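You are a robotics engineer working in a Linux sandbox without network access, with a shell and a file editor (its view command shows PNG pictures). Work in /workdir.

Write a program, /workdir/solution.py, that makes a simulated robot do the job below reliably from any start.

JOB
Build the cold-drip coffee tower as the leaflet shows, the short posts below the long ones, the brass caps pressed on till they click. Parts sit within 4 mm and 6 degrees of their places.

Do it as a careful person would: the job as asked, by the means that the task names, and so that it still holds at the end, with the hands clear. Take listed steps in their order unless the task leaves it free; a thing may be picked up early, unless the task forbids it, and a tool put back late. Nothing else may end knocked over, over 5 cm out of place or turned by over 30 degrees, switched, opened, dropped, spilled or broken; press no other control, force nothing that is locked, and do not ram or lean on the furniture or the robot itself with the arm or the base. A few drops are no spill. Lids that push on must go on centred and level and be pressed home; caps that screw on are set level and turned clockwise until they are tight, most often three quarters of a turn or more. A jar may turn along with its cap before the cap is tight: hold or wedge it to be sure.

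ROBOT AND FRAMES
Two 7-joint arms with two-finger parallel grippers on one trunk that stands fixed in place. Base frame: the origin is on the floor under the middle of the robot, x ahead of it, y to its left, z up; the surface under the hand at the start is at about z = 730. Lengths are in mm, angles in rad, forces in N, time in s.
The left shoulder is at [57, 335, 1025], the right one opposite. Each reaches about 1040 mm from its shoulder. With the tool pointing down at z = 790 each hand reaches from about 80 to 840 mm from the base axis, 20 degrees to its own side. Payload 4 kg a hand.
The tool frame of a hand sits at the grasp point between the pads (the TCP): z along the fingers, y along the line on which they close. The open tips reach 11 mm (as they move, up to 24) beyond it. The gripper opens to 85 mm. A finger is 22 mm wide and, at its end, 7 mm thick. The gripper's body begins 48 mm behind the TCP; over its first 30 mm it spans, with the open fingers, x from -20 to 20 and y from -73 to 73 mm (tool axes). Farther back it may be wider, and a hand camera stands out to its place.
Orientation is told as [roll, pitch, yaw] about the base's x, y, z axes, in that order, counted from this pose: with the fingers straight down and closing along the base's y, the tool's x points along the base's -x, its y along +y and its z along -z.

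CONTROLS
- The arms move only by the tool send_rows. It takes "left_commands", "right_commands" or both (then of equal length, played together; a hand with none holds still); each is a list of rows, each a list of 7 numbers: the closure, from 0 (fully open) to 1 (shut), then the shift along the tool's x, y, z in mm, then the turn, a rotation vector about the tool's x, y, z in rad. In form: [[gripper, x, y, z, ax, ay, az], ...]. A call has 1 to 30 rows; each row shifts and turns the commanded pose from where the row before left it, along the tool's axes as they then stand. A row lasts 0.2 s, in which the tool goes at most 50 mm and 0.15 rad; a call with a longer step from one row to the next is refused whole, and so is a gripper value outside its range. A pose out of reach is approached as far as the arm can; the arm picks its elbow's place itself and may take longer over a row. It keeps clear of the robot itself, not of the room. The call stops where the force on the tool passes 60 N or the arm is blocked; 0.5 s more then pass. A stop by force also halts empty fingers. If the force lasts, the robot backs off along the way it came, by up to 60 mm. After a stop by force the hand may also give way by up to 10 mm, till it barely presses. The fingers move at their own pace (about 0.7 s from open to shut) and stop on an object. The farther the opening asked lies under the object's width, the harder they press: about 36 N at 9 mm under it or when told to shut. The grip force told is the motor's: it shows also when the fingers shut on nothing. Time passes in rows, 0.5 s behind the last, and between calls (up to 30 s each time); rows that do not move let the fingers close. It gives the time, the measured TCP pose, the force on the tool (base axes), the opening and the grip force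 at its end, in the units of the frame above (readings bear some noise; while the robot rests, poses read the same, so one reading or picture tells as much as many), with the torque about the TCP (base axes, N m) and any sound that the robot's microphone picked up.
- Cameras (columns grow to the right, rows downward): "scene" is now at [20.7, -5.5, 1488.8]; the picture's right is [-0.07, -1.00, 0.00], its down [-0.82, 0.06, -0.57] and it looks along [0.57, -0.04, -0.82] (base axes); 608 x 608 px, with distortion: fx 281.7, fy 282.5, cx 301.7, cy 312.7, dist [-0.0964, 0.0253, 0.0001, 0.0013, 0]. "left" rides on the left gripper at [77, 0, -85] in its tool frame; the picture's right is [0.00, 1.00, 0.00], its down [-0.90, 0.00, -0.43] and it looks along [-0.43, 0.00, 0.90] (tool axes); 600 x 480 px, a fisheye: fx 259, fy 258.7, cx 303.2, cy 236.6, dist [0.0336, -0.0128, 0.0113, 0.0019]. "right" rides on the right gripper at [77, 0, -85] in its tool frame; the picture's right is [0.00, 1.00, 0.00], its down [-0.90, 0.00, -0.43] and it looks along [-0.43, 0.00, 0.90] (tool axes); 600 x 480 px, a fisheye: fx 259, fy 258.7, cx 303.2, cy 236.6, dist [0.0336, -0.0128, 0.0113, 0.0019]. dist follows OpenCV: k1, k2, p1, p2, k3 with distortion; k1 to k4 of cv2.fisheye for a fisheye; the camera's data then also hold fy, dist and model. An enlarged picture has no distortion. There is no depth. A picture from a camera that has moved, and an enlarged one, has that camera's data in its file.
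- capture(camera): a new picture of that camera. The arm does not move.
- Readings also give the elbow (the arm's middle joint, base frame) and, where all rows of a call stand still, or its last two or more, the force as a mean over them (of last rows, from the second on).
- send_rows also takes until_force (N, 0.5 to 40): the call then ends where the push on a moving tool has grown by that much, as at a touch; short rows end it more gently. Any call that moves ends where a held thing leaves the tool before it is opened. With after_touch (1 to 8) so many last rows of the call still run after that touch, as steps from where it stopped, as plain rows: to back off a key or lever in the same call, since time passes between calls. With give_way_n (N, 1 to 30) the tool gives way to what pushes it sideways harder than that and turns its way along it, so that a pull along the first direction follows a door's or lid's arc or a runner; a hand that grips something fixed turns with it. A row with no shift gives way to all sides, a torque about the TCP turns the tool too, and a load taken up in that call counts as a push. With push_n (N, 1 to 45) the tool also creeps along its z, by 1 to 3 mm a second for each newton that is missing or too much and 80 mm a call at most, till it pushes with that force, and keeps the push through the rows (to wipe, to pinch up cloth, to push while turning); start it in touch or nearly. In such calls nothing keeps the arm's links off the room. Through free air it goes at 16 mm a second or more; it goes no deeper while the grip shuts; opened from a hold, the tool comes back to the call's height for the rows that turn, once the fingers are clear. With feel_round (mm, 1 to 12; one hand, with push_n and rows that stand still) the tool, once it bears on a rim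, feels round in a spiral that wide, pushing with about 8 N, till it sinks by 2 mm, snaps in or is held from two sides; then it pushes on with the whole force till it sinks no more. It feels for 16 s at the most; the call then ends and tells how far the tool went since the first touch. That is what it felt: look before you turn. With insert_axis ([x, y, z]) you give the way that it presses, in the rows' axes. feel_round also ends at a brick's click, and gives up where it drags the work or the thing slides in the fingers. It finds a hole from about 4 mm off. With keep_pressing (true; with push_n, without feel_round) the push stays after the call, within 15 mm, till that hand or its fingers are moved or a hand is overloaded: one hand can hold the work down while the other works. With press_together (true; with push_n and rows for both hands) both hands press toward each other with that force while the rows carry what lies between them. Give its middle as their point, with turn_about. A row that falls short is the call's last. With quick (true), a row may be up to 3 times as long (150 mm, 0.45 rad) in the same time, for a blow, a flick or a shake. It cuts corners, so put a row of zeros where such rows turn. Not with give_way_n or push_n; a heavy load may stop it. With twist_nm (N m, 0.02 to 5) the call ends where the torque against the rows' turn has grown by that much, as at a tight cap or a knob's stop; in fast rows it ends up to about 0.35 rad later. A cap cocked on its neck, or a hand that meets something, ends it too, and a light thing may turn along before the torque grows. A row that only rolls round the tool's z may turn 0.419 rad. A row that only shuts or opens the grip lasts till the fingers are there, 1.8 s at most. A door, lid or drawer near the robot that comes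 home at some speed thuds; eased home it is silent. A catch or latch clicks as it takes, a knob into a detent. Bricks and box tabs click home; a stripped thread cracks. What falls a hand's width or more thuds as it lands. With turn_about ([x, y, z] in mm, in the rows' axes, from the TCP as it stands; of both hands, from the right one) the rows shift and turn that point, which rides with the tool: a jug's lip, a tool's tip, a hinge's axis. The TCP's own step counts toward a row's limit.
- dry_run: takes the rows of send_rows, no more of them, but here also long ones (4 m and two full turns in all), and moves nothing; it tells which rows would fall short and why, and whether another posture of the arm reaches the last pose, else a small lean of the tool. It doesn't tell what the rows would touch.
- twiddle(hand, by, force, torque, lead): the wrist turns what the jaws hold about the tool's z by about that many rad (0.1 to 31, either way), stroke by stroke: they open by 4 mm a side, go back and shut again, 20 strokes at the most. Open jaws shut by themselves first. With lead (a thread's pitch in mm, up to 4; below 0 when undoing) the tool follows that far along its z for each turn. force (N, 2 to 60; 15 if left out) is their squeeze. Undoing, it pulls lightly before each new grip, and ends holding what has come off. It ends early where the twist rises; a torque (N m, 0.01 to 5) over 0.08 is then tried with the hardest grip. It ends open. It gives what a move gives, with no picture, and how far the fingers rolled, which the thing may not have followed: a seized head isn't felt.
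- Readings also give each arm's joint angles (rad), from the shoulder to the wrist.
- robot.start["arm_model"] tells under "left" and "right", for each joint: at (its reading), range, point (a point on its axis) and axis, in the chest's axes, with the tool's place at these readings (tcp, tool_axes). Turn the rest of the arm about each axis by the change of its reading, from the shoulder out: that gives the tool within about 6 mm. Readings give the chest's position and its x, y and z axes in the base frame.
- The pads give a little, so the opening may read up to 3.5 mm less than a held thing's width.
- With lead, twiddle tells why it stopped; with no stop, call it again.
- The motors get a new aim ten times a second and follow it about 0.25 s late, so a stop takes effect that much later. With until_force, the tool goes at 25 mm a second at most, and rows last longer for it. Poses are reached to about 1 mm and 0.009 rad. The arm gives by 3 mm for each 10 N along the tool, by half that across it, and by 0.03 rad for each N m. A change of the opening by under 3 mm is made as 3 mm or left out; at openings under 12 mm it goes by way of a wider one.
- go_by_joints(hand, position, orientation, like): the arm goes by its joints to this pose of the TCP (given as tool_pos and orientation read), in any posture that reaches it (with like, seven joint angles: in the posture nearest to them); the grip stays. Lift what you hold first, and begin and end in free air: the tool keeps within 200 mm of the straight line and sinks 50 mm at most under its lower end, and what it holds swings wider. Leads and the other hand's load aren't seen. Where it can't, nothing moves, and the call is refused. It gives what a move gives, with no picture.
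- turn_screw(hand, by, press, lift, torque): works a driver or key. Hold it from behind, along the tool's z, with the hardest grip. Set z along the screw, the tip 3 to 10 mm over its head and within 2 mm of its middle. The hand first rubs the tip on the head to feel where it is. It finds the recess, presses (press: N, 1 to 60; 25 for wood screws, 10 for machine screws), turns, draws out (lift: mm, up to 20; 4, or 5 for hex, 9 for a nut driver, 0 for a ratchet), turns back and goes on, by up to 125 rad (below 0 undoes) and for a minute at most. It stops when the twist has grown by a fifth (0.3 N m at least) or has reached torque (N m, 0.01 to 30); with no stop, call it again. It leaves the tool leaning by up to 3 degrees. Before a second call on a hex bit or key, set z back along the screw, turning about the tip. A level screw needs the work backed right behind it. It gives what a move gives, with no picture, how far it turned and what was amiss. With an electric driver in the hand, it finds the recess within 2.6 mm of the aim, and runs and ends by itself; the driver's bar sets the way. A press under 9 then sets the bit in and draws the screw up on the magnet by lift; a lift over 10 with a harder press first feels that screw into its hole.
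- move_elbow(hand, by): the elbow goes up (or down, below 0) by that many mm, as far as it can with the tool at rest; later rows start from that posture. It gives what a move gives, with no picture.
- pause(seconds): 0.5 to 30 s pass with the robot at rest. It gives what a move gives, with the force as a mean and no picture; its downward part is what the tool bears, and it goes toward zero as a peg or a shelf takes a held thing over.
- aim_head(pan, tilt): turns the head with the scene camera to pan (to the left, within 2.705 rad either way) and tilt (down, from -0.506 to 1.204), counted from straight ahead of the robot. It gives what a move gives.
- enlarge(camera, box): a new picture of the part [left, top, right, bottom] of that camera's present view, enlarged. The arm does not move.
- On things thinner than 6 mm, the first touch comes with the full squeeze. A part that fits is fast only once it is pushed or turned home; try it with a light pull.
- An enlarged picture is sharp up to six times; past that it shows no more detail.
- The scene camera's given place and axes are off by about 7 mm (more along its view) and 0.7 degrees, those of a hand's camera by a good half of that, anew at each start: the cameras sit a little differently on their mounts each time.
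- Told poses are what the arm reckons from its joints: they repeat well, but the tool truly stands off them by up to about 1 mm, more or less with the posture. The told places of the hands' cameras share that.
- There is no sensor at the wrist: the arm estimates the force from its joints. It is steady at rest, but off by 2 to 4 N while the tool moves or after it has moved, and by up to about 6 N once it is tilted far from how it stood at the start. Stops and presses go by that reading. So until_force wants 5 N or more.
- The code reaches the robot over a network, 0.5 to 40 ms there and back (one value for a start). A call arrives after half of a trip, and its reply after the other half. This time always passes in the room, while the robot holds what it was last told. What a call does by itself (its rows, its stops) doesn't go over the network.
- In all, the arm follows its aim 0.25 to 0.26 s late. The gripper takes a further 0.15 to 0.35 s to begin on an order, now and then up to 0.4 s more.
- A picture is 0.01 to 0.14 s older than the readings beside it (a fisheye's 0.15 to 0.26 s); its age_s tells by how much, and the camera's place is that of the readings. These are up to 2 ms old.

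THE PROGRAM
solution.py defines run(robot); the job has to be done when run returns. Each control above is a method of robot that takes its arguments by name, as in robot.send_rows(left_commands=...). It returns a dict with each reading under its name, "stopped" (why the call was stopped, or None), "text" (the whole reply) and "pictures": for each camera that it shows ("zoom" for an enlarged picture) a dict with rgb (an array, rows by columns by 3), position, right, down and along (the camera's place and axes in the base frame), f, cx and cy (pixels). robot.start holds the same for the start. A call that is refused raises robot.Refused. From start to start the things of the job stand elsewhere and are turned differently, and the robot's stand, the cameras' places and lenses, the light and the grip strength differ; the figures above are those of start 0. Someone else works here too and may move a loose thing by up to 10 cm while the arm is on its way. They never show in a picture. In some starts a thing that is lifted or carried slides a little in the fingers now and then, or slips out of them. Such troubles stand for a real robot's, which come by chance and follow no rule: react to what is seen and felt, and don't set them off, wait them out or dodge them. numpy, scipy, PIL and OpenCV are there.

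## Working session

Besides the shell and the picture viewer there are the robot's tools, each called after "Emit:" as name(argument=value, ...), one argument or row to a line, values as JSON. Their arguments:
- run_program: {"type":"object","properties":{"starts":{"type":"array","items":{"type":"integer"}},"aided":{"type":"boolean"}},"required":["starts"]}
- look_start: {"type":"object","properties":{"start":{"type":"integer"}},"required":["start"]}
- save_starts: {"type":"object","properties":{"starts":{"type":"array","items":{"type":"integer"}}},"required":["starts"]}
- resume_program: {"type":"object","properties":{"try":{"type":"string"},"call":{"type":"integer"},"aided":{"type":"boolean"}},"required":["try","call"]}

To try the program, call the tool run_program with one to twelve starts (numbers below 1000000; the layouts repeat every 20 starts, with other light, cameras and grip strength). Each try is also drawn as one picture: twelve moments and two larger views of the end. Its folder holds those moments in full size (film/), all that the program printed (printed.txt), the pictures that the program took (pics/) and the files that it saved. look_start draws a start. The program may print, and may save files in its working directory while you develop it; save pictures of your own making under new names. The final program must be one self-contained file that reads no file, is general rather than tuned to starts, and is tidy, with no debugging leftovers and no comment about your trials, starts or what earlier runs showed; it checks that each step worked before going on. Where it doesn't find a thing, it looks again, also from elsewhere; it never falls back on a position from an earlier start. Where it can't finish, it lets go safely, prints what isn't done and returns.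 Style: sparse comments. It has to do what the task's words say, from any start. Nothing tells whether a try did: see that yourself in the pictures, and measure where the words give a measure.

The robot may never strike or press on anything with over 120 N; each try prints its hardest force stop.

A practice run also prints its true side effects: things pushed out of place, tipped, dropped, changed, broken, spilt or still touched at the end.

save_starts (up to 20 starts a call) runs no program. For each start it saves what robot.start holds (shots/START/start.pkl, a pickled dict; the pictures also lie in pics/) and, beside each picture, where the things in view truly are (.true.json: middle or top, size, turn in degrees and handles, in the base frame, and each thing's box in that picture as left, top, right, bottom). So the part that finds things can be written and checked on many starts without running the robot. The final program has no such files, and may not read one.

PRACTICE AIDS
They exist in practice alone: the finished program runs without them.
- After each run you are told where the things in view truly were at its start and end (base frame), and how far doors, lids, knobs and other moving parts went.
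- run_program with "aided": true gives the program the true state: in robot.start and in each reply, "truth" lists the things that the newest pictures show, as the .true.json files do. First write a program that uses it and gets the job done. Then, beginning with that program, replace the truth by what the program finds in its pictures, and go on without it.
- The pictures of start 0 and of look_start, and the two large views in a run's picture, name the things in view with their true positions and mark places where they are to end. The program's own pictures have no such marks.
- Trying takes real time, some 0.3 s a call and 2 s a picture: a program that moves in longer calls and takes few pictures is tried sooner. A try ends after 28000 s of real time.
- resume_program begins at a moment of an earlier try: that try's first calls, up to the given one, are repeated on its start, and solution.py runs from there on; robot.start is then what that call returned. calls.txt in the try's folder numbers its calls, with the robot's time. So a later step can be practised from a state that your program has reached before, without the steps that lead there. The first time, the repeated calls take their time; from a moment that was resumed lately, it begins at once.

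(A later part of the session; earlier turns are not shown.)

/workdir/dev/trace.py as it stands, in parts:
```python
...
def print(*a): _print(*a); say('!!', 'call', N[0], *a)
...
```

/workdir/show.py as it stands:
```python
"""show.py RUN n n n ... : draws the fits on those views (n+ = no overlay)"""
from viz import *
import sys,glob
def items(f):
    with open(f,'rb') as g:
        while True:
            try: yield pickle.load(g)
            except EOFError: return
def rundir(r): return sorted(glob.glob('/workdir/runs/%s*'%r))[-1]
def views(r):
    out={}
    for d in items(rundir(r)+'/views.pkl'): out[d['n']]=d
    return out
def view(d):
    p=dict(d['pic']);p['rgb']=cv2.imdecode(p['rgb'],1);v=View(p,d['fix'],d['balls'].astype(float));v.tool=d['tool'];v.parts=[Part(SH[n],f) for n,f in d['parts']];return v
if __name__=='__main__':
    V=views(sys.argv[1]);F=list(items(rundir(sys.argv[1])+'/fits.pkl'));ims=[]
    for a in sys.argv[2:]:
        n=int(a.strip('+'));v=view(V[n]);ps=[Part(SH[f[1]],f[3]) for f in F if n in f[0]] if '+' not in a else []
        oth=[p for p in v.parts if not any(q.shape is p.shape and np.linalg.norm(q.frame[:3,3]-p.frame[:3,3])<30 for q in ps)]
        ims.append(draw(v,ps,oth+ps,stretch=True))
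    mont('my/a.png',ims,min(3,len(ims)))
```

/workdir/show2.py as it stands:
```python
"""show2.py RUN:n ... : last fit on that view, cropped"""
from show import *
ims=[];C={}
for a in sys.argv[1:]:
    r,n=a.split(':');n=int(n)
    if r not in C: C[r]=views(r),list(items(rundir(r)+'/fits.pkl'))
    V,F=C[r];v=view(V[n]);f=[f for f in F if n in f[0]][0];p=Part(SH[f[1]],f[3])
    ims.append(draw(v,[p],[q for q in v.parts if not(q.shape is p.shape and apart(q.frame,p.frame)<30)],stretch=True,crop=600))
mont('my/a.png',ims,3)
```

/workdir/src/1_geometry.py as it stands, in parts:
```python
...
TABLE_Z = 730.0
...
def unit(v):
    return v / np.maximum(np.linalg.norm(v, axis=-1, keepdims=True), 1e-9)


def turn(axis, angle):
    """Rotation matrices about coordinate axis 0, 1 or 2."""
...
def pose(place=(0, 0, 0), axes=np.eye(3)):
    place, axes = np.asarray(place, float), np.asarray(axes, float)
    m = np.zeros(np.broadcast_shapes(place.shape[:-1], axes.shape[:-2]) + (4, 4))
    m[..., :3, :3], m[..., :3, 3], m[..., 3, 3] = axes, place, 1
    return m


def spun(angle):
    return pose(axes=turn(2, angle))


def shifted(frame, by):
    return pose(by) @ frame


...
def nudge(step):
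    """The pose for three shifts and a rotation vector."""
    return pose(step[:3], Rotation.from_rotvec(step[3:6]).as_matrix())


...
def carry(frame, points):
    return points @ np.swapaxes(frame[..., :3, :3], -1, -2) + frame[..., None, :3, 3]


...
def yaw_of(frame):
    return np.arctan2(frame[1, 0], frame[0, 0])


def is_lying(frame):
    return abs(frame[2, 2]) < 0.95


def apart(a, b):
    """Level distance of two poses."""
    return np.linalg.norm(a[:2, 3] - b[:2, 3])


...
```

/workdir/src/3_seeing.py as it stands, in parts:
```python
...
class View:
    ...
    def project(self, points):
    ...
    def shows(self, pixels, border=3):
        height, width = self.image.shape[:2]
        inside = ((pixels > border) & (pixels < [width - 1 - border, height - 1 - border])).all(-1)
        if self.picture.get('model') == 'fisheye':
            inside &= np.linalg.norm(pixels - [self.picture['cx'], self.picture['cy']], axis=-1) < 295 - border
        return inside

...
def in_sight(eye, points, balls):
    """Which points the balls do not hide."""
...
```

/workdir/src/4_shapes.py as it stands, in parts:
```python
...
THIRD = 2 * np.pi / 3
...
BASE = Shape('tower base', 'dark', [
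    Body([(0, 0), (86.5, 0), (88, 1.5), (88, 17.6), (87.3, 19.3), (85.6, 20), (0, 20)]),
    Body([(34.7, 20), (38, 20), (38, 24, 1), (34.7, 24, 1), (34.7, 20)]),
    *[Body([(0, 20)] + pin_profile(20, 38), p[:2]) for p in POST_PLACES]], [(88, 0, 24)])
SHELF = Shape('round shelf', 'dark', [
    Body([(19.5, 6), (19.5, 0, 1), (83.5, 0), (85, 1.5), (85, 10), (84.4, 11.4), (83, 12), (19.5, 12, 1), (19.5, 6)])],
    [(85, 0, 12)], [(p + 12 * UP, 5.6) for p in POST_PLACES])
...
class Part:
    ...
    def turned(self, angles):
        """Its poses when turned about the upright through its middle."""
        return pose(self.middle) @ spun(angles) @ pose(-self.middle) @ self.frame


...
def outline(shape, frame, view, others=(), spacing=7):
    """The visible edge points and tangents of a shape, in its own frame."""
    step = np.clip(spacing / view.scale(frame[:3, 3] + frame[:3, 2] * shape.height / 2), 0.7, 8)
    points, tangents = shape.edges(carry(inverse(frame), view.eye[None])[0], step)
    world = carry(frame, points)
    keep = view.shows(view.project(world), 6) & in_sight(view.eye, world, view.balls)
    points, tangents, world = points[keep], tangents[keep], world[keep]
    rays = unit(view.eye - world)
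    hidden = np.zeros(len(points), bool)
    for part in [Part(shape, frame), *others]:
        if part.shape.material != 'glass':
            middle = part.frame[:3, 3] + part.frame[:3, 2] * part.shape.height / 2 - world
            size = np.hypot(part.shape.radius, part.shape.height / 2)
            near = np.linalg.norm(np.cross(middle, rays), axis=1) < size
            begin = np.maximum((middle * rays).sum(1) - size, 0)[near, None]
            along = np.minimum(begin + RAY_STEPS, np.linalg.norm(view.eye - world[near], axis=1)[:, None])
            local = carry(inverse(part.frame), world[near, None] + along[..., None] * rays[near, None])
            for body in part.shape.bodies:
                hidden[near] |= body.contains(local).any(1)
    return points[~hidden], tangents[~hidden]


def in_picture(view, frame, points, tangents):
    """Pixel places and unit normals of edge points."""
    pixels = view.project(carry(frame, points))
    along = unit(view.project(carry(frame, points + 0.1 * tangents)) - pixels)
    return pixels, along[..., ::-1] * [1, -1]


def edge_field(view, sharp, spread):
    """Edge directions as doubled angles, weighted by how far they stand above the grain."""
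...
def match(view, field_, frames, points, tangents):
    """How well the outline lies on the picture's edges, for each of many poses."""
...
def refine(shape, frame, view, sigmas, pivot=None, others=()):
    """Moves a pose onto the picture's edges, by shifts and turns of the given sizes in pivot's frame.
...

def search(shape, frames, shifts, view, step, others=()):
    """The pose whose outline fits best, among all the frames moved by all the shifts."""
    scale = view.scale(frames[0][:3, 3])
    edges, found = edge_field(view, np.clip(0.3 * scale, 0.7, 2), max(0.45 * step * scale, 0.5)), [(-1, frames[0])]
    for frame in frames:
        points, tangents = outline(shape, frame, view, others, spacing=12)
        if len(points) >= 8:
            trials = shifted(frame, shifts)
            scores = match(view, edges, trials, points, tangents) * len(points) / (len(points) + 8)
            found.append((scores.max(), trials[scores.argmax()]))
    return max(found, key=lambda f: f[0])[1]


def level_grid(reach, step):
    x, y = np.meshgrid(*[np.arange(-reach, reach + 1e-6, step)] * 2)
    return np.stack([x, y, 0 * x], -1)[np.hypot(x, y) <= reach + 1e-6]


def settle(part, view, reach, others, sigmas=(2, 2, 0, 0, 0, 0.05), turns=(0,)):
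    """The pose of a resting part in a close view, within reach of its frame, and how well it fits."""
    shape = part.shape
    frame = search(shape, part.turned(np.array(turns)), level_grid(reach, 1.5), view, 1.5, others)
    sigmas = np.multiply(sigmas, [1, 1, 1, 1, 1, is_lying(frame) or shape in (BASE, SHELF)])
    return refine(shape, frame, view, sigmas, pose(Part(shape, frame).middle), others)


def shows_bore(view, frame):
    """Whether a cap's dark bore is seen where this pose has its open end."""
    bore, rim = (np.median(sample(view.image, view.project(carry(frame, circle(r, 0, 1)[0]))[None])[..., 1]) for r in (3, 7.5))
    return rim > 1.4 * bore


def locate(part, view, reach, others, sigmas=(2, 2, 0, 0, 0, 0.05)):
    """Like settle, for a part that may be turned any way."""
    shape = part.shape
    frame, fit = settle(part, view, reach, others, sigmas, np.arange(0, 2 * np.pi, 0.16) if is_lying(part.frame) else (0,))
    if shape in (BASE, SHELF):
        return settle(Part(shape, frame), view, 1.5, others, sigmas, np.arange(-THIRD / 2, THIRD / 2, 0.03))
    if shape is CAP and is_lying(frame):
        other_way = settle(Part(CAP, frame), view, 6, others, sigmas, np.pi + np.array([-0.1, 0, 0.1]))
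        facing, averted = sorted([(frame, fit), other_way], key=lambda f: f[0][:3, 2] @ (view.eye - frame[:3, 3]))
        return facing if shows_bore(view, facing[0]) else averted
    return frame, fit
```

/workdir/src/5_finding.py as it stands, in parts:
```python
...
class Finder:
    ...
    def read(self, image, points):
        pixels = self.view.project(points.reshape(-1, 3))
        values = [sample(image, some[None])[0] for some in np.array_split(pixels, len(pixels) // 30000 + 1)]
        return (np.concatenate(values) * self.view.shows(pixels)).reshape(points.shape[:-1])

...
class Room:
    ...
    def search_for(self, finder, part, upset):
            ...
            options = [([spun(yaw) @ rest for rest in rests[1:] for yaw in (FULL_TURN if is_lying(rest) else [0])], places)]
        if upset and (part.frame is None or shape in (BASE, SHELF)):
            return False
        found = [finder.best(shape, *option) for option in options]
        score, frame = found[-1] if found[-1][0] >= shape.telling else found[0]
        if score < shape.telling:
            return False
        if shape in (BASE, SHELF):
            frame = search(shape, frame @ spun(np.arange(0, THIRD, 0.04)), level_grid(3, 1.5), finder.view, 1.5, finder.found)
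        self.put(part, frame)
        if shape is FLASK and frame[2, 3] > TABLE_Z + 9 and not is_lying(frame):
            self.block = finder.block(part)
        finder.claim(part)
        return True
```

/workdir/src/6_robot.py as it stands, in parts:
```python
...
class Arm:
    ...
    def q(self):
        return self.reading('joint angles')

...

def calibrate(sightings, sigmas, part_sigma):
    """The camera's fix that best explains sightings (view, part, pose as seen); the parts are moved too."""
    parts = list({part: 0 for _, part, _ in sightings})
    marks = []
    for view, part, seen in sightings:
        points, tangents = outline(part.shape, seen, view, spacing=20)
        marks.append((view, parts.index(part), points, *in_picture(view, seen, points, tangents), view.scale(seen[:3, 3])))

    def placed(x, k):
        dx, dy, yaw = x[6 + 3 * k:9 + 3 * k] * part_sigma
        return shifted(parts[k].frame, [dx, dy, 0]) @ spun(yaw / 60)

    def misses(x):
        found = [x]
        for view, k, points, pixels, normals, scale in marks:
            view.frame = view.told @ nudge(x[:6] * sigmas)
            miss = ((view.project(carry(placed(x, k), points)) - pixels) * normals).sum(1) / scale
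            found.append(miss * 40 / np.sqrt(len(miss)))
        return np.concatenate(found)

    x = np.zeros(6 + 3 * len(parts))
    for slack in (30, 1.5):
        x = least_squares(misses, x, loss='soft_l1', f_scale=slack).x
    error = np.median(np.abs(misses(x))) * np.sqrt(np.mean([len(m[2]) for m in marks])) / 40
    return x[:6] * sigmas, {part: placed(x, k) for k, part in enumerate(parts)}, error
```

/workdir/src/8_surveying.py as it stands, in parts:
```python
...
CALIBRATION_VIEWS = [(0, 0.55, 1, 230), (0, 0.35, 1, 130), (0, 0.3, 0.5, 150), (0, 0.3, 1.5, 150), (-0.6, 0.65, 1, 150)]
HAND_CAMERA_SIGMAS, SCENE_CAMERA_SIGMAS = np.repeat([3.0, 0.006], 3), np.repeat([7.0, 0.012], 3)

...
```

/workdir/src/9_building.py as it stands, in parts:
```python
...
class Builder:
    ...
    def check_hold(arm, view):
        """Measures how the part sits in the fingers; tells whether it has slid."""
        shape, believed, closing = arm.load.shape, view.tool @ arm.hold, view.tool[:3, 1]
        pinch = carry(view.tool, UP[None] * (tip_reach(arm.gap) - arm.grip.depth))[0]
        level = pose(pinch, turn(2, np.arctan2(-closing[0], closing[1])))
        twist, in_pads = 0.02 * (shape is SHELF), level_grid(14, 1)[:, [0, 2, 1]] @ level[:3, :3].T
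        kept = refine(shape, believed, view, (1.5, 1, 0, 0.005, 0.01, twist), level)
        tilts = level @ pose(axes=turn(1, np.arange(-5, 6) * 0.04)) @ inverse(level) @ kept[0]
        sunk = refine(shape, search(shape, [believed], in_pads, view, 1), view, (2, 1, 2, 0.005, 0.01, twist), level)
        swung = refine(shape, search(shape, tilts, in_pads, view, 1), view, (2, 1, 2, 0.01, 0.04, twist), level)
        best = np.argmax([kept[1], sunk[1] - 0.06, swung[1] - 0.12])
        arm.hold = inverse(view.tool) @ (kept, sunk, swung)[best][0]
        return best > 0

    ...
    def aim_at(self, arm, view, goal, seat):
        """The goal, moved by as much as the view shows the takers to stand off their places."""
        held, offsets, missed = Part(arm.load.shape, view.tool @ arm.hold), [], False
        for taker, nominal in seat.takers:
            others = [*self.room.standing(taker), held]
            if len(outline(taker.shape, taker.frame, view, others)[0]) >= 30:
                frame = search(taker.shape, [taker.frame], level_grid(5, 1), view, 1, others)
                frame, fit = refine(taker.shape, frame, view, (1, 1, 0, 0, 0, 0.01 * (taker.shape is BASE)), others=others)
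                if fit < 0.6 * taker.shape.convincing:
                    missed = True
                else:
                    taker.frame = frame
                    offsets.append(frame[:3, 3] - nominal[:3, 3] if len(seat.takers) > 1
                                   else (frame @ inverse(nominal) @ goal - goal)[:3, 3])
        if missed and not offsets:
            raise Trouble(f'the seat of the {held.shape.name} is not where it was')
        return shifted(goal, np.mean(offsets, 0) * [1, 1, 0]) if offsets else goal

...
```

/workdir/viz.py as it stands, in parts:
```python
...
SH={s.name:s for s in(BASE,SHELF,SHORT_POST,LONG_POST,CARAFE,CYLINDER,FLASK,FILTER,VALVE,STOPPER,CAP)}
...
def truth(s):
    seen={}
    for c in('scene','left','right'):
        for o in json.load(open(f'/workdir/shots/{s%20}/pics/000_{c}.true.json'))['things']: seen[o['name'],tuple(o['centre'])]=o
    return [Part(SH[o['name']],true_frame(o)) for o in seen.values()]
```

View /workdir/my/a.png

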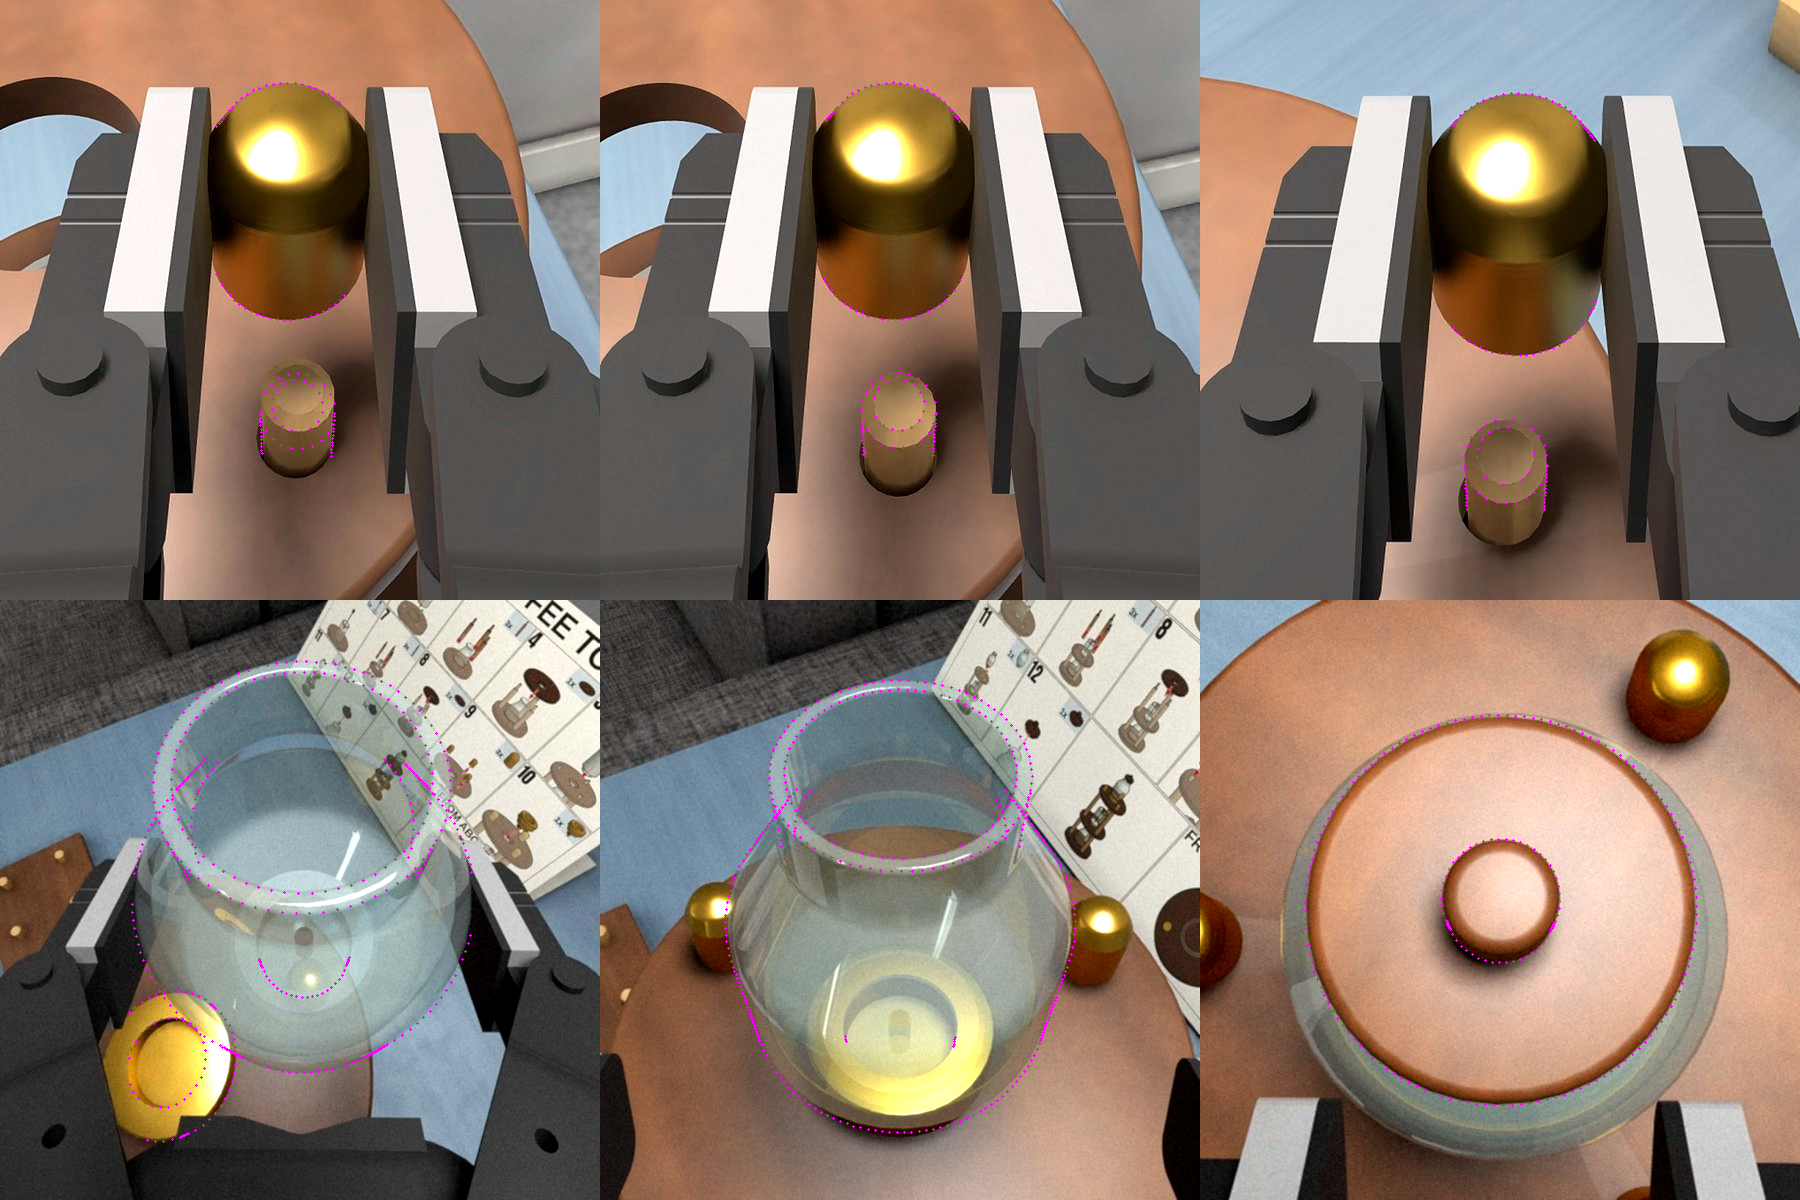

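```bash
cd /workdir
cp -r src old/src2; python3 - <<'E'
p='src/4_shapes.py';s=open(p).read()
s=s.replace('''    keep = view.shows(view.project(world), 6) & in_sight(view.eye, world, view.balls)
    points, tangents, world = points[keep], tangents[keep], world[keep]
    rays = unit(view.eye - world)
''','''    rays = unit(view.eye - world)
    foreshortened = np.cumsum(np.linalg.norm(np.cross(tangents @ frame[:3, :3].T, rays), axis=1))
    keep = np.diff(np.round(foreshortened), prepend=0) > 0
    keep &= view.shows(view.project(world), 6) & in_sight(view.eye, world, view.balls)
    points, tangents, world, rays = points[keep], tangents[keep], world[keep], rays[keep]
''')
a=s.index('def search(');b=s.index('def level_grid')
s=s[:a]+'''def search(shape, frames, shifts, view, step, others=(), count=3):
    """The distinct poses whose outlines fit best, among all the frames moved by all the shifts."""
    scale = view.scale(frames[0][:3, 3])
    edges, found = edge_field(view, np.clip(0.3 * scale, 0.7, 2), max(0.45 * step * scale, 0.5)), []
    for frame in frames:
        points, tangents = outline(shape, frame, view, others, spacing=12)
        if len(points) >= 8:
            trials = shifted(frame, shifts)
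            scores = match(view, edges, trials, points, tangents) * len(points) / (len(points) + 8)
            found += [(scores[k], trials[k]) for k in np.argsort(-scores)[:40]]
    marks, chosen = np.array([[0, 0, 0], [0, 0, shape.height], [shape.radius / 2, 0, 0]]), []
    for _, frame in sorted(found, key=lambda f: -f[0]):
        if len(chosen) < count and all(np.abs(carry(frame - other, marks)).max() > 1.6 * step for other in chosen):
            chosen.append(frame)
    return chosen or [frames[0]]


def best_fit(fits):
    return max(fits, key=lambda f: f[1])


'''+s[b:]
a=s.index('def settle(');b=s.index('def shows_bore')
s=s[:a]+'''def settle(part, view, reach, others, sigmas=(2, 2, 0, 0, 0, 0.05), turns=(0,)):
    """The pose of a resting part in a close view, within reach of its frame, and how well it fits."""
    shape, step = part.shape, 1.0 if reach < 6 else 1.5
    depths = np.arange(-sigmas[2], sigmas[2] + 1) * 4
    frames = shifted(part.turned(np.array(turns))[:, None], np.outer(depths, unit(part.middle - view.eye))).reshape(-1, 4, 4)
    sigmas = np.multiply(sigmas, [1, 1, 1, 1, 1, is_lying(part.frame) or shape in (BASE, SHELF)])
    return best_fit(refine(shape, frame, view, sigmas, pose(Part(shape, frame).middle), others)
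                    for frame in search(shape, frames, level_grid(reach, step), view, step, others))


'''+s[b:]
s=s.replace("return settle(Part(shape, frame), view, 1.5, others, sigmas, np.arange(-THIRD / 2, THIRD / 2, 0.03))",
"""frame = search(shape, frame @ spun(np.arange(-THIRD / 2, THIRD / 2, 0.03)), level_grid(1.5, 1.5), view, 1.5, others)[0]
        return refine(shape, frame, view, sigmas, pose(frame[:3, 3]), others)""")
open(p,'w').write(s)

p='src/5_finding.py';s=open(p).read()
s=s.replace("level_grid(3, 1.5), finder.view, 1.5, finder.found)","level_grid(3, 1.5), finder.view, 1.5, finder.found)[0]")
open(p,'w').write(s)

p='src/6_robot.py';s=open(p).read()
a=s.index('def calibrate(')
s=s[:a]+'''def calibrate(sightings, sigmas, part_sigma):
    """The camera's fix that best explains sightings (view, part, pose as seen); the parts are moved too."""
    parts = list({part: 0 for _, part, _ in sightings})
    marks = []
    for view, part, seen in sightings:
        points, tangents = outline(part.shape, seen, view, spacing=20)
        marks.append((view, parts.index(part), points, *in_picture(view, seen, points, tangents), view.scale(seen[:3, 3])))

    def placed(x, k):
        dx, dy, yaw = x[6 + 3 * k:9 + 3 * k] * part_sigma
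        return shifted(parts[k].frame, [dx, dy, 0]) @ spun(yaw / 60)

    def misses(x):
        for view, k, points, pixels, normals, scale in marks:
            view.frame = view.told @ nudge(x[:6] * sigmas)
            yield ((view.project(carry(placed(x, k), points)) - pixels) * normals).sum(1) / scale

    def costs(x, slack):
        return np.concatenate([x] + [miss / (1 + (miss / slack) ** 2) ** 0.25 * 15 / len(miss) ** 0.5 for miss in misses(x)])

    x = np.zeros(6 + 3 * len(parts))
    for slack in (10, 0.4):
        x = least_squares(costs, x, args=(slack,)).x
    error = np.median(np.abs(np.concatenate(list(misses(x)))))
    return x[:6] * sigmas, {part: placed(x, k) for k, part in enumerate(parts)}, error
'''
open(p,'w').write(s)

p='src/8_surveying.py';s=open(p).read()
s=s.replace("HAND_CAMERA_SIGMAS, SCENE_CAMERA_SIGMAS = np.repeat([3.0, 0.006], 3), np.repeat([7.0, 0.012], 3)",
"HAND_CAMERA_SIGMAS = np.array([3, 3, 6, 0.006, 0.006, 0.006])\nSCENE_CAMERA_SIGMAS = 2.3 * HAND_CAMERA_SIGMAS")
open(p,'w').write(s)

p='src/9_building.py';s=open(p).read()
s=s.replace("search(shape, [believed], in_pads, view, 1)","search(shape, [believed], in_pads, view, 1)[0]").replace("search(shape, tilts, in_pads, view, 1)","search(shape, tilts, in_pads, view, 1)[0]")
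s=s.replace('''                frame = search(taker.shape, [taker.frame], level_grid(5, 1), view, 1, others)
                frame, fit = refine(taker.shape, frame, view, (1, 1, 0, 0, 0, 0.01 * (taker.shape is BASE)), others=others)
''','''                frame, fit = settle(taker, view, 5, others, (1, 1, 0, 0, 0, 0.01))
''')
open(p,'w').write(s)
E
./build.sh; cat > t12.py <<'E'
"""replay of hand calibration on logged views"""
from show import *
import time
cv2.setNumThreads(1)
for r in sys.argv[1:]:
  V=views(r);F=list(items(rundir(r)+'/fits.pkl'));s=int(r.split('start')[1]);tr=truth(s)
  for arm in('left','right'):
    t0=time.time();S=[];parts={}
    for n,d in V.items():
        if d['arm']!=arm or np.any(d['fix']): continue
        f=[f for f in F if n in f[0]]
        if not f: continue
        v=view(d);key=(f[0][1],int(np.sign(f[0][2][1,3])) if 'shelf' in f[0][1] else 0);known=key in parts
        part=parts.setdefault(key,Part(SH[f[0][1]],f[0][2]));oth=[q for q in v.parts if not(q.shape is part.shape and apart(q.frame,part.frame)<50)]
        frame,fit=(settle if known else locate)(part,v,15 if known else 40,oth,(3,3,3,.01,.01,.05))
        if not known: part.frame=pose([*frame[:2,3],TABLE_Z],turn(2,yaw_of(frame)))
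        S.append((v,part,frame,fit))
    fix,fr,err=calibrate([x[:3] for x in S],HAND_CAMERA_SIGMAS,10)
    print(r,arm,fix[:3].round(1),np.degrees(fix[3:]).round(2),'err %.2f'%err,'fits',np.round([x[3] for x in S],2).min(),
      [min([(f-t.frame)[:2,3].round(1) for t in tr if t.shape is p.shape],key=np.linalg.norm).tolist() for p,f in fr.items()],'%.0fs'%(time.time()-t0),flush=True)
E
(python3 t12.py 014_start21 014_start22 & python3 t12.py 014_start24 014_start35; wait)
```

```text
014_start24 left [-2.9  0.6  1.5] [-0.14  0.01 -0.2 ] err 0.08 fits 0.93 [[-0.8, -0.9], [0.2, 0.0], [-2.0, -0.4]] 8s
014_start21 left [-3.5 -1.2  4.6] [ 0.13 -0.47 -0.39] err 0.15 fits 0.89 [[-1.3, 1.3], [-0.3, 2.2], [-1.2, 2.1]] 8s
014_start24 right [ -0.8  -0.3 -10.3] [ 0.01  0.31 -0.08] err 0.12 fits 0.91 [[-1.2, -0.6], [-1.0, -0.6], [-1.8, -1.1]] 7s
014_start21 right [-1.1 -0.6  1.6] [ 0.    0.11 -0.21] err 0.08 fits 0.86 [[0.4, 0.1], [1.1, 0.5], [0.7, 0.8]] 8s
014_start35 left [ 2.5 -1.4  0.8] [-0.12 -0.05  0.2 ] err 0.11 fits 0.9 [[-0.5, -0.4], [-1.5, -0.8], [0.3, -0.3]] 7s
014_start22 left [-0.2 -1.3 -0.2] [-0.2  -0.37 -0.13] err 0.13 fits 0.95 [[-0.9, 1.3], [0.0, 1.7], [-1.6, 1.7]] 6s
014_start35 right [-2.   3.6 -4.2] [-0.04  0.17  0.13] err 0.19 fits 0.66 [[-0.0, -1.2], [-0.9, -1.7], [-0.4, -1.6]] 7s
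014_start22 right [ 0.3 -0.8 -2. ] [-0.11 -0.05 -0.57] err 0.14 fits 0.82 [[0.1, 0.4], [0.5, 0.6], [-0.4, 0.3]] 7s
```

```bash
cd /workdir && python3 - <<'E'
s=open('t12.py').read()
s+='''
    S2=[]
    for v,part,_,fit0 in S:
        part.frame=fr[part];oth=[q for q in v.parts if not(q.shape is part.shape and apart(q.frame,part.frame)<50)]
        f,fit=refine(part.shape,part.frame,v,(1,1,1,.005,.005,.01),others=oth);S2.append((v,part,f,fit))
    print('   ',[(p.shape.name[-4:],round(a[3],2),round(b,2),(f-p.frame)[:3,3].round(1).tolist()) for a,(v,p,f,b) in zip(S,S2)])
    fix,fr,err=calibrate([x[:3] for x in S2],HAND_CAMERA_SIGMAS,10);print('    second',fix[:3].round(1),np.degrees(fix[3:]).round(2),'err %.2f'%err)
'''
open('t12b.py','w').write(s)
E
(python3 t12b.py 014_start21 > /tmp/a & python3 t12b.py 014_start35 > /tmp/b; wait); cat /tmp/a /tmp/b | sed 's/np.float64//g'
```

```text
014_start21 left [-3.5 -1.2  4.6] [ 0.13 -0.47 -0.39] err 0.15 fits 0.89 [[-1.3, 1.3], [-0.3, 2.2], [-1.2, 2.1]] 9s
    [('base', (0.94), (0.94), [0.1, 0.2, -0.6]), ('helf', (0.95), (0.95), [0.1, -0.1, -0.2]), ('helf', (0.95), (0.95), [0.1, 0.1, -0.2]), ('base', (0.95), (0.95), [0.1, 0.1, -0.1]), ('helf', (0.96), (0.96), [-0.2, -0.1, 0.4]), ('base', (0.92), (0.92), [0.0, 0.0, -0.0]), ('helf', (0.95), (0.96), [0.4, -0.3, -0.4]), ('base', (0.93), (0.93), [0.1, -0.1, -0.0]), ('helf', (0.96), (0.97), [0.1, -0.0, 0.5]), ('base', (0.95), (0.95), [-1.0, -1.1, -0.7]), ('helf', (0.95), (0.95), [-1.8, -1.4, -0.4]), ('helf', (0.89), (0.92), [-0.4, -1.1, -0.7])]
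    second [-3.5 -1.2  4.6] [ 0.13 -0.47 -0.42] err 0.15
014_start21 right [-1.1 -0.6  1.6] [ 0.    0.11 -0.21] err 0.08 fits 0.86 [[0.4, 0.1], [1.1, 0.5], [0.7, 0.8]] 8s
    [('base', (0.95), (0.95), [-0.1, 0.0, -0.0]), ('helf', (0.95), (0.95), [-0.3, 0.1, 0.4]), ('helf', (0.95), (0.95), [-0.0, -0.1, 0.1]), ('base', (0.96), (0.96), [0.1, 0.3, -0.1]), ('helf', (0.97), (0.97), [-0.1, 0.4, 0.1]), ('base', (0.95), (0.95), [-0.1, -0.0, -0.0]), ('helf', (0.96), (0.96), [-0.1, 0.0, 0.0]), ('base', (0.94), (0.94), [0.1, -0.1, -0.0]), ('helf', (0.94), (0.94), [-0.2, 0.0, 0.1]), ('base', (0.95), (0.95), [-0.0, -0.2, 0.2]), ('helf', (0.86), (0.84), [-0.2, -0.2, 0.5]), ('helf', (0.96), (0.96), [0.1, -0.2, 0.2])]
    second [-1.  -0.6  1.6] [ 0.    0.09 -0.19] err 0.08
014_start35 left [ 2.5 -1.4  0.8] [-0.12 -0.05  0.2 ] err 0.11 fits 0.9 [[-0.5, -0.4], [-1.5, -0.8], [0.3, -0.3]] 7s
    [('base', (0.96), (0.96), [0.1, -0.1, -0.2]), ('helf', (0.95), (0.95), [-0.1, 0.1, 0.3]), ('helf', (0.95), (0.95), [-0.0, -0.1, 0.1]), ('base', (0.96), (0.96), [-0.1, -0.2, 0.0]), ('base', (0.94), (0.94), [0.0, 0.1, -0.2]), ('helf', (0.9), (0.94), [-0.0, -0.2, 0.1]), ('base', (0.95), (0.95), [0.0, -0.1, -0.3]), ('helf', (0.95), (0.95), [0.2, 0.2, -0.4]), ('base', (0.96), (0.96), [0.0, 0.2, -0.5]), ('helf', (0.96), (0.96), [0.1, 0.4, 0.1]), ('helf', (0.94), (0.95), [0.0, 0.4, 0.0])]
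    second [ 2.5 -1.3  0.8] [-0.1  -0.04  0.21] err 0.11
014_start35 right [-2.   3.6 -4.2] [-0.04  0.17  0.13] err 0.19 fits 0.66 [[-0.0, -1.2], [-0.9, -1.7], [-0.4, -1.6]] 8s
    [('base', (0.93), (0.93), [-0.2, -0.2, -0.4]), ('helf', (0.91), (0.93), [-0.3, 0.1, 0.2]), ('helf', (0.94), (0.93), [0.2, 0.3, -0.3]), ('base', (0.94), (0.94), [0.2, -0.1, 0.0]), ('helf', (0.93), (0.94), [0.0, -0.1, 0.4]), ('base', (0.92), (0.92), [0.2, -0.0, -0.3]), ('helf', (0.93), (0.94), [0.1, 0.2, 0.3]), ('base', (0.92), (0.92), [0.0, 0.1, -0.2]), ('helf', (0.9), (0.92), [0.6, -0.2, -0.4]), ('base', (0.93), (0.93), [-0.3, 0.3, -0.5]), ('helf', (0.66), (0.65), [-0.0, 0.5, -0.3]), ('helf', (0.94), (0.94), [-0.3, 0.4, -0.3])]
    second [-2.   3.6 -4.2] [-0.05  0.16  0.14] err 0.18
```

```bash
cd /workdir && cat > t13.py <<'E'
import re,sys,numpy as np
np.set_printoptions(precision=1,suppress=True)
def vec(l,k=0): return np.array(re.findall(r'\[([-\d. e]+)\]',l)[k].split(),float)
for r in sys.argv[1:]:
    L=open(f'runs/{r}/log.txt').read().split('\n');out=[]
    for i,l in enumerate(L):
        if '[12]' in l and L[i-1].startswith('    hold') and L[i-4].startswith('    fit'):
            h,f=vec(L[i-1]),vec(L[i-4]);name=re.findall(r'hold \d+ (\w+ \w+)',L[i-1])[0]
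            if np.linalg.norm((h-f)[:2])<8:
                t0=vec(L[i-2],0);t1=vec(l,2)
                out.append('%s %s>%s'%(name.split()[1][:4],(h-f)[:2],(h-f+t1-t0)[:2]))
    print(r,'; '.join(out))
E
python3 t13.py 014_start21 014_start22 014_start35
```

```text
014_start21 cara [0.6 0.2]>[0.1 0.5]; cyli [0.2 0.3]>[0.6 0.5]; filt [0.4 1. ]>[0.7 1.3]; post [-0.1  0.5]>[0.8 0.4]; post [-0.8  0.9]>[-0.2  0.4]; post [0.  0.4]>[-0.2  0.6]; cap [0.5 1.4]>[0.2 0.8]; cap [-0.1  1.2]>[-0.6  0.5]; cap [-0.3  1.1]>[-0.7  0.4]; cap [-0.3  1.6]>[-0.5  1.3]; cap [-0.2  1. ]>[-0.6  0.5]
014_start22 cara [ 0.4 -0.3]>[0.8 0.3]; cyli [0.9 0.1]>[0.4 0.9]; filt [0.2 0. ]>[1.3 0.3]; post [-0.5  0.2]>[-0.4  0.1]; post [-0.1  0.1]>[ 0.1 -0.6]; post [-0.2 -0.1]>[-0.3 -0.1]; cap [-0.9  0.7]>[-0.9  0.4]; cap [-0.6  1.2]>[-1.   0.9]; cap [-0.2  1.2]>[-1.1  1. ]; cap [-0.5  0.7]>[0.1 0.6]; valv [0.2 0.6]>[-0.3  0.7]; flas [0.5 1.7]>[0.5 1.2]; stop [0.6 0.6]>[-0.3  0.7]
014_start35 cara [-0.1 -0.9]>[0.7 0. ]; cyli [ 1.  -0.7]>[ 1.2 -0.4]; filt [0.5 0.1]>[0.9 0.2]; post [0.1 0.1]>[0.3 0.3]; post [-0.1  0.1]>[-0.5 -0.1]; cap [-0.4  0.8]>[0.3 0.4]; cap [-0.4  0.5]>[ 0.  -0.5]; cap [-0.2  0.7]>[-0.1 -0.3]; valv [0.4 0.1]>[0.5 0.3]; flas [0. 0.]>[0.  0.2]; stop [0.  0.6]>[-0.1  0.4]
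```

```bash
cd /workdir && cat > t14.py <<'E'
"""re-runs logged locate / taker fits with the present code"""
from show import *
import time,re,collections
cv2.setNumThreads(1)
for r in sys.argv[1:]:
  V=views(r);F=list(items(rundir(r)+'/fits.pkl'));L=[l for l in open(rundir(r)+'/log.txt') if re.match(r'    (fit|locate|settle|hold|SLID) ',l)]
  low=collections.defaultdict(list);t0=time.time()
  for l,f in zip(L,F):
    tag=l.split()[0];n=f[0][0];d=V.get(n)
    if not d or not np.any(d['fix']) or d['arm']=='scene' or tag in('hold','SLID'): continue
    v=view(d);sh=SH[f[1]];prior=f[2]
    near=[q for q in v.parts if q.shape is sh and np.linalg.norm(q.frame[:3,3]-prior[:3,3])<35];oth=[q for q in v.parts if q not in near]
    if tag=='fit' and d['load']:
        oth.append(Part(SH[d['load']],d['tool']@d['hold']));p=Part(sh,near[0].frame);new,fit=settle(p,v,5,oth,(1,1,0,0,0,.01));tag='taker'
    elif tag=='locate': new,fit=locate(Part(sh,prior),v,22,oth)
    elif tag=='settle': new,fit=settle(Part(sh,prior),v,3,oth)
    else: new,fit=refine(sh,prior,v,(1,1,0,0,0,0),others=oth);tag='left'
    low[sh.name.split()[-1]+' '+tag].append(fit)
    if np.linalg.norm((new-f[3])[:3,3])>1: print('  ',r,n,tag,sh.name,'diff',(new-f[3])[:3,3].round(1),'fit %.2f was %.2f'%(fit,f[4]),l[l.find('ERR'):].strip())
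  print(r,'%.0fs'%(time.time()-t0),'; '.join('%s %.2f'%(k,min(v)) for k,v in sorted(low.items())),flush=True)
E
(python3 t14.py 014_start21 014_start24 > /tmp/a & python3 t14.py 014_start22 014_start35 > /tmp/b; wait); cat /tmp/a /tmp/b; cat prof.py
```

```text
   014_start21 153 settle round shelf diff [-1.7  0.1  0. ] fit 0.67 was 0.59 ERR [0.5 1.3 0. ] tilt 0/0
014_start21 23s base locate 0.76; base taker 0.90; cap locate 0.89; cap settle 0.92; carafe left 0.79; carafe locate 0.76; carafe settle 0.68; cylinder left 0.93; cylinder locate 0.84; cylinder settle 0.94; cylinder taker 0.98; filter left 0.94; filter locate 0.99; filter settle 0.02; post left 0.80; post locate 0.85; post settle 0.79; post taker 0.60; shelf left 0.66; shelf locate 0.84; shelf settle 0.67; shelf taker 0.83
   014_start24 74 locate short post diff [ 6.7 -4.1  0. ] fit 0.91 was 0.28 ERR [-7.6  3.5  0. ] tilt 0/0
   014_start24 87 locate short post diff [ 7.  -4.1  0. ] fit 0.90 was 0.25 ERR [-7.8  3.3  0. ] tilt 0/0
   014_start24 100 locate short post diff [ 6.1 -3.5  0. ] fit 0.92 was 0.22 ERR [-7.   2.7  0. ] tilt 0/0
   014_start24 137 locate short post diff [5.7 1.  0. ] fit 0.93 was 0.27 ERR [-6.7 -1.5  0. ] tilt 0/0
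   014_start24 151 locate short post diff [ 5.3 -2.4  0. ] fit 0.91 was 0.19 ERR [-6.1  1.6  0. ] tilt 0/0
   014_start24 165 locate short post diff [ 7.3 -4.5  0. ] fit 0.91 was 0.21 ERR [-8.1  3.7  0. ] tilt 0/0
   014_start24 179 locate short post diff [5.4 1.3 0. ] fit 0.92 was 0.44 ERR [-5.7 -1.5  0. ] tilt 0/0
   014_start24 201 locate short post diff [ 4.7 -2.5  0. ] fit 0.92 was 0.31 ERR [-4.9  1.8  0. ] tilt 0/0
   014_start24 215 locate short post diff [ 5.2 -2.3  0. ] fit 0.91 was 0.19 ERR [-5.1  1.7  0. ] tilt 0/0
   014_start24 229 locate short post diff [ 6.5 -4.6  0. ] fit 0.92 was 0.29 ERR [-6.6  3.9  0. ] tilt 0/0
   014_start24 243 locate short post diff [6.  2.9 0. ] fit 0.90 was 0.35 ERR [-6.1 -3.5  0. ] tilt 0/0
   014_start24 257 locate short post diff [ 6.7 -4.1  0. ] fit 0.92 was 0.26 ERR [-6.6  3.4  0. ] tilt 0/0
   014_start24 270 locate short post diff [ 6.6 -4.1  0. ] fit 0.91 was 0.29 ERR [-6.7  3.3  0. ] tilt 0/0
   014_start24 284 locate short post diff [ 5.3 -0.4  0. ] fit 0.87 was 0.32 ERR [-5.6 -0.1  0. ] tilt 0/0
014_start24 8s base taker 0.80; carafe left 0.65; carafe locate 0.47; carafe settle 0.53; post left 0.87; post locate 0.87; post settle 0.88
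   014_start22 373 taker long post diff [-0.6 -2.1  0. ] fit 0.74 was 0.47 ERR [-0.   4.2  0. ] tilt 0/0
014_start22 25s base locate 0.53; base taker 0.87; cap left 0.97; cap locate 0.86; cap settle 0.91; carafe left 0.72; carafe locate 0.54; carafe settle 0.58; cylinder left 0.89; cylinder locate 0.66; cylinder settle 0.83; cylinder taker 0.92; filter left 0.90; filter locate 0.99; filter settle 0.93; flask left 0.57; flask locate 0.46; flask settle 0.46; flask taker 0.67; post left 0.85; post locate 0.88; post settle 0.78; post taker 0.49; shelf left 0.83; shelf locate 0.90; shelf settle 0.88; shelf taker 0.77; stopper left 0.95; stopper locate 0.83; stopper settle 0.88; valve left 0.86; valve locate 0.88; valve settle 0.95; valve taker 0.65
014_start35 25s base taker 0.83; cap left 0.94; cap locate 0.88; cap settle 0.95; carafe left 0.68; carafe locate 0.55; carafe settle 0.59; cylinder left 0.84; cylinder locate 0.72; cylinder settle 0.89; cylinder taker 0.94; filter left 0.91; filter locate 0.99; filter settle 0.91; flask left 0.43; flask locate 0.44; flask settle 0.45; flask taker 0.65; post left 0.85; post locate 0.86; post settle 0.84; post taker 0.60; shelf left 0.86; shelf locate 0.92; shelf settle 0.91; shelf taker 0.72; stopper left 0.95; stopper locate 0.82; stopper settle 0.84; valve left 0.85; valve locate 0.90; valve settle 0.95; valve taker 0.46
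from show import *
import solution as S
def B(name,mat,prof,hull): return Shape(name,mat,[Body(prof)],hull)
M={
'glass carafe':(dict(R=34,h1=33,rn=20.5,h2=66,h3=78,rl=23.7,H=86,t=2.6,tn=2.5),lambda R,h1,rn,h2,h3,rl,H,t,tn:
  [(0,0),(R-1.5,0),(R,1.5),(R,h1),(rn,h2),(rn,h3),(rl,H,1),(rl-t,H,1),(rn-tn,h3),(rn-tn,h2),(R-2.5,h1),(R-2.5,3),(0,3)]),
'glass cylinder':(dict(R=27,ri=24.3,H=90,f=17),lambda R,ri,H,f:[(0,0),(18.7,0),(18.7,12),(R,12),(R,H,1),(ri,H,1),(ri,f,1),(0,f)]),
'coffee filter':(dict(R=23,t=4,r=2,k=70,rk=7,H=85,c=1.7,c2=1.7),lambda R,t,r,k,rk,H,c,c2:[(0,0),(R,0),(R,t-.5),(R-.5,t),(r,t),(r,k),(rk,k),(rk,H-c),(rk-c2,H),(0,H)]),
'short post':(dict(R=10,c=.5,rs=9.5,L=100,rp=5,T=128,cp=1.4,rt=3.5),lambda R,c,rs,L,rp,T,cp,rt:[(0,0),(R-1,0),(R,1),(R,L-c),(rs,L,1),(rp,L),(rp,T-cp,1),(rt,T,1),(0,T)]),
'drip valve':(dict(R=26,H=48,c=1.2,ri=15.6,f=32),lambda R,H,c,ri,f:[(0,0),(2,0),(4.5,8),(4.5,20),(17.5,20),(19,21.5),(19,f),(R,f),(R,H-c),(R-c,H),(ri,H,1),(ri,35),(0,35)]),
'water flask':(dict(R=36,h0=34,h1=70,rn=21.5,h2=95,H=110,ri=19),lambda R,h0,h1,rn,h2,H,ri:[(0,0),(15,0),(15,12),(23,12),(R,h0),(R,h1),(rn,h2),(rn,H,1),(ri,H,1),(ri,h2),(R-2.5,h1),(R-2.5,h0),(21,15),(0,15)]),
'flask stopper':(dict(R=25,h0=7,h1=15,c=1.2,rk=7,H=30,ck=2),lambda R,h0,h1,c,rk,H,ck:[(0,0),(17.5,0),(18.5,1),(18.5,h0),(R,h0),(R,h1-c),(R-c,h1),(rk,h1,1),(rk,H-ck),(rk-ck,H),(0,H)]),
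}
def tune(name,data):
    P,mk=M[name];P=dict(P);sh0=SH[name]
    def ev(P):
        sh=B(name,sh0.material,mk(**P),sh0.hull);o=[]
        for v,f,oth in data:
            g,s=refine(sh,f,v,(1,1,0,0.003,0.003,0),pose(Part(sh,f).middle),oth)
            p,t=outline(sh,g,v,oth);px,nn=in_picture(v,g,p,t);sc=v.scale(carry(g,p).mean(0));m,c=nearest_edges(v,px,nn,max(.9*sc,2))
            o.append((s+.5*np.mean(c*np.exp(-(m/sc/.25)**2)),s))
        return np.mean(o,0)
    best=ev(P);print(name,best)
    for st in (1.2,.5,.25):
        for k in P:
            for sg in (1,-1):
                while True:
                    Q=dict(P);Q[k]=round(P[k]+sg*st*(1 if P[k]>12 and k[0] not in 'Rr' else .5),2)
                    if Q[k]<=0: break
                    e=ev(Q)
                    if e[0]>best[0]+.002: P,best=Q,e
                    else: break
    print('  ',best,P,flush=True)
def gather(spec):
    out=[]
    for r,ns in spec:
        V=views(r);F=list(items(rundir(r)+'/fits.pkl'))
        for n in ns:
            v=view(V[n]);f=[f for f in F if n in f[0]][0];sh=SH[f[1]]
            out.append((v,f[3],[q for q in v.parts if np.linalg.norm(q.middle-Part(sh,f[3]).middle)<120 and not(q.shape is sh and apart(q.frame,f[3])<30)]))
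    return out
if __name__=='__main__':
    J={'glass carafe':[('010',(60,63,67,70,74))],'glass cylinder':[('011',(199,202,209,213))],'coffee filter':[('011',(227,230,237,241))],
       'short post':[('011',(87,90,97,101,118)),('010',(88,102))],'drip valve':[('012',(471,474,478,481))]}
    for k in sys.argv[1:]:
        k=[j for j in J if k in j][0];tune(k,gather(J[k]))
```

```bash
cd /workdir && grep -E "^    (locate|settle|fit|hold|SLID) [0-9]+ (water flask|drip valve|flask stopper)" runs/014_start35/log.txt | awk '{printf "%s:%s:%s ", $1,$2,$4}'; echo; grep -E "^    (locate|settle|fit|hold|SLID) [0-9]+ (water flask|drip valve|flask stopper)" runs/014_start22/log.txt | awk '{printf "%s:%s:%s ", $1,$2,$4}'; python3 show2.py 014_start35:387 014_start35:404 014_start35:432 014_start22:469 014_start35:451 014_start22:465
```

```text
locate:387:flask settle:389:flask SLID:392:flask hold:394:flask hold:396:flask hold:399:flask fit:404:flask locate:410:valve settle:412:valve hold:415:valve hold:417:valve hold:420:valve hold:423:valve fit:428:valve locate:433:flask settle:435:flask hold:438:flask hold:440:flask hold:443:flask fit:443:valve hold:446:flask fit:451:flask locate:455:stopper settle:457:stopper hold:460:stopper hold:462:stopper hold:464:stopper fit:464:flask hold:467:stopper fit:472:stopper 
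locate:447:valve settle:449:valve hold:452:valve hold:454:valve hold:457:valve hold:460:valve fit:465:valve locate:469:flask settle:471:flask hold:474:flask hold:476:flask hold:479:flask fit:479:valve hold:482:flask fit:487:flask locate:491:stopper settle:493:stopper hold:496:stopper hold:498:stopper hold:500:stopper fit:500:flask hold:503:stopper fit:508:stopper Traceback (most recent call last):
  File "/workdir/show2.py", line 7, in <module>
    V,F=C[r];v=view(V[n]);f=[f for f in F if n in f[0]][0];p=Part(SH[f[1]],f[3])
                    ~^^^
KeyError: 432
```

```bash
cd /workdir && python3 show2.py 014_start35:387 014_start35:404 014_start35:433 014_start22:447 014_start22:465 014_start35:443
```

```text
(no output)
```

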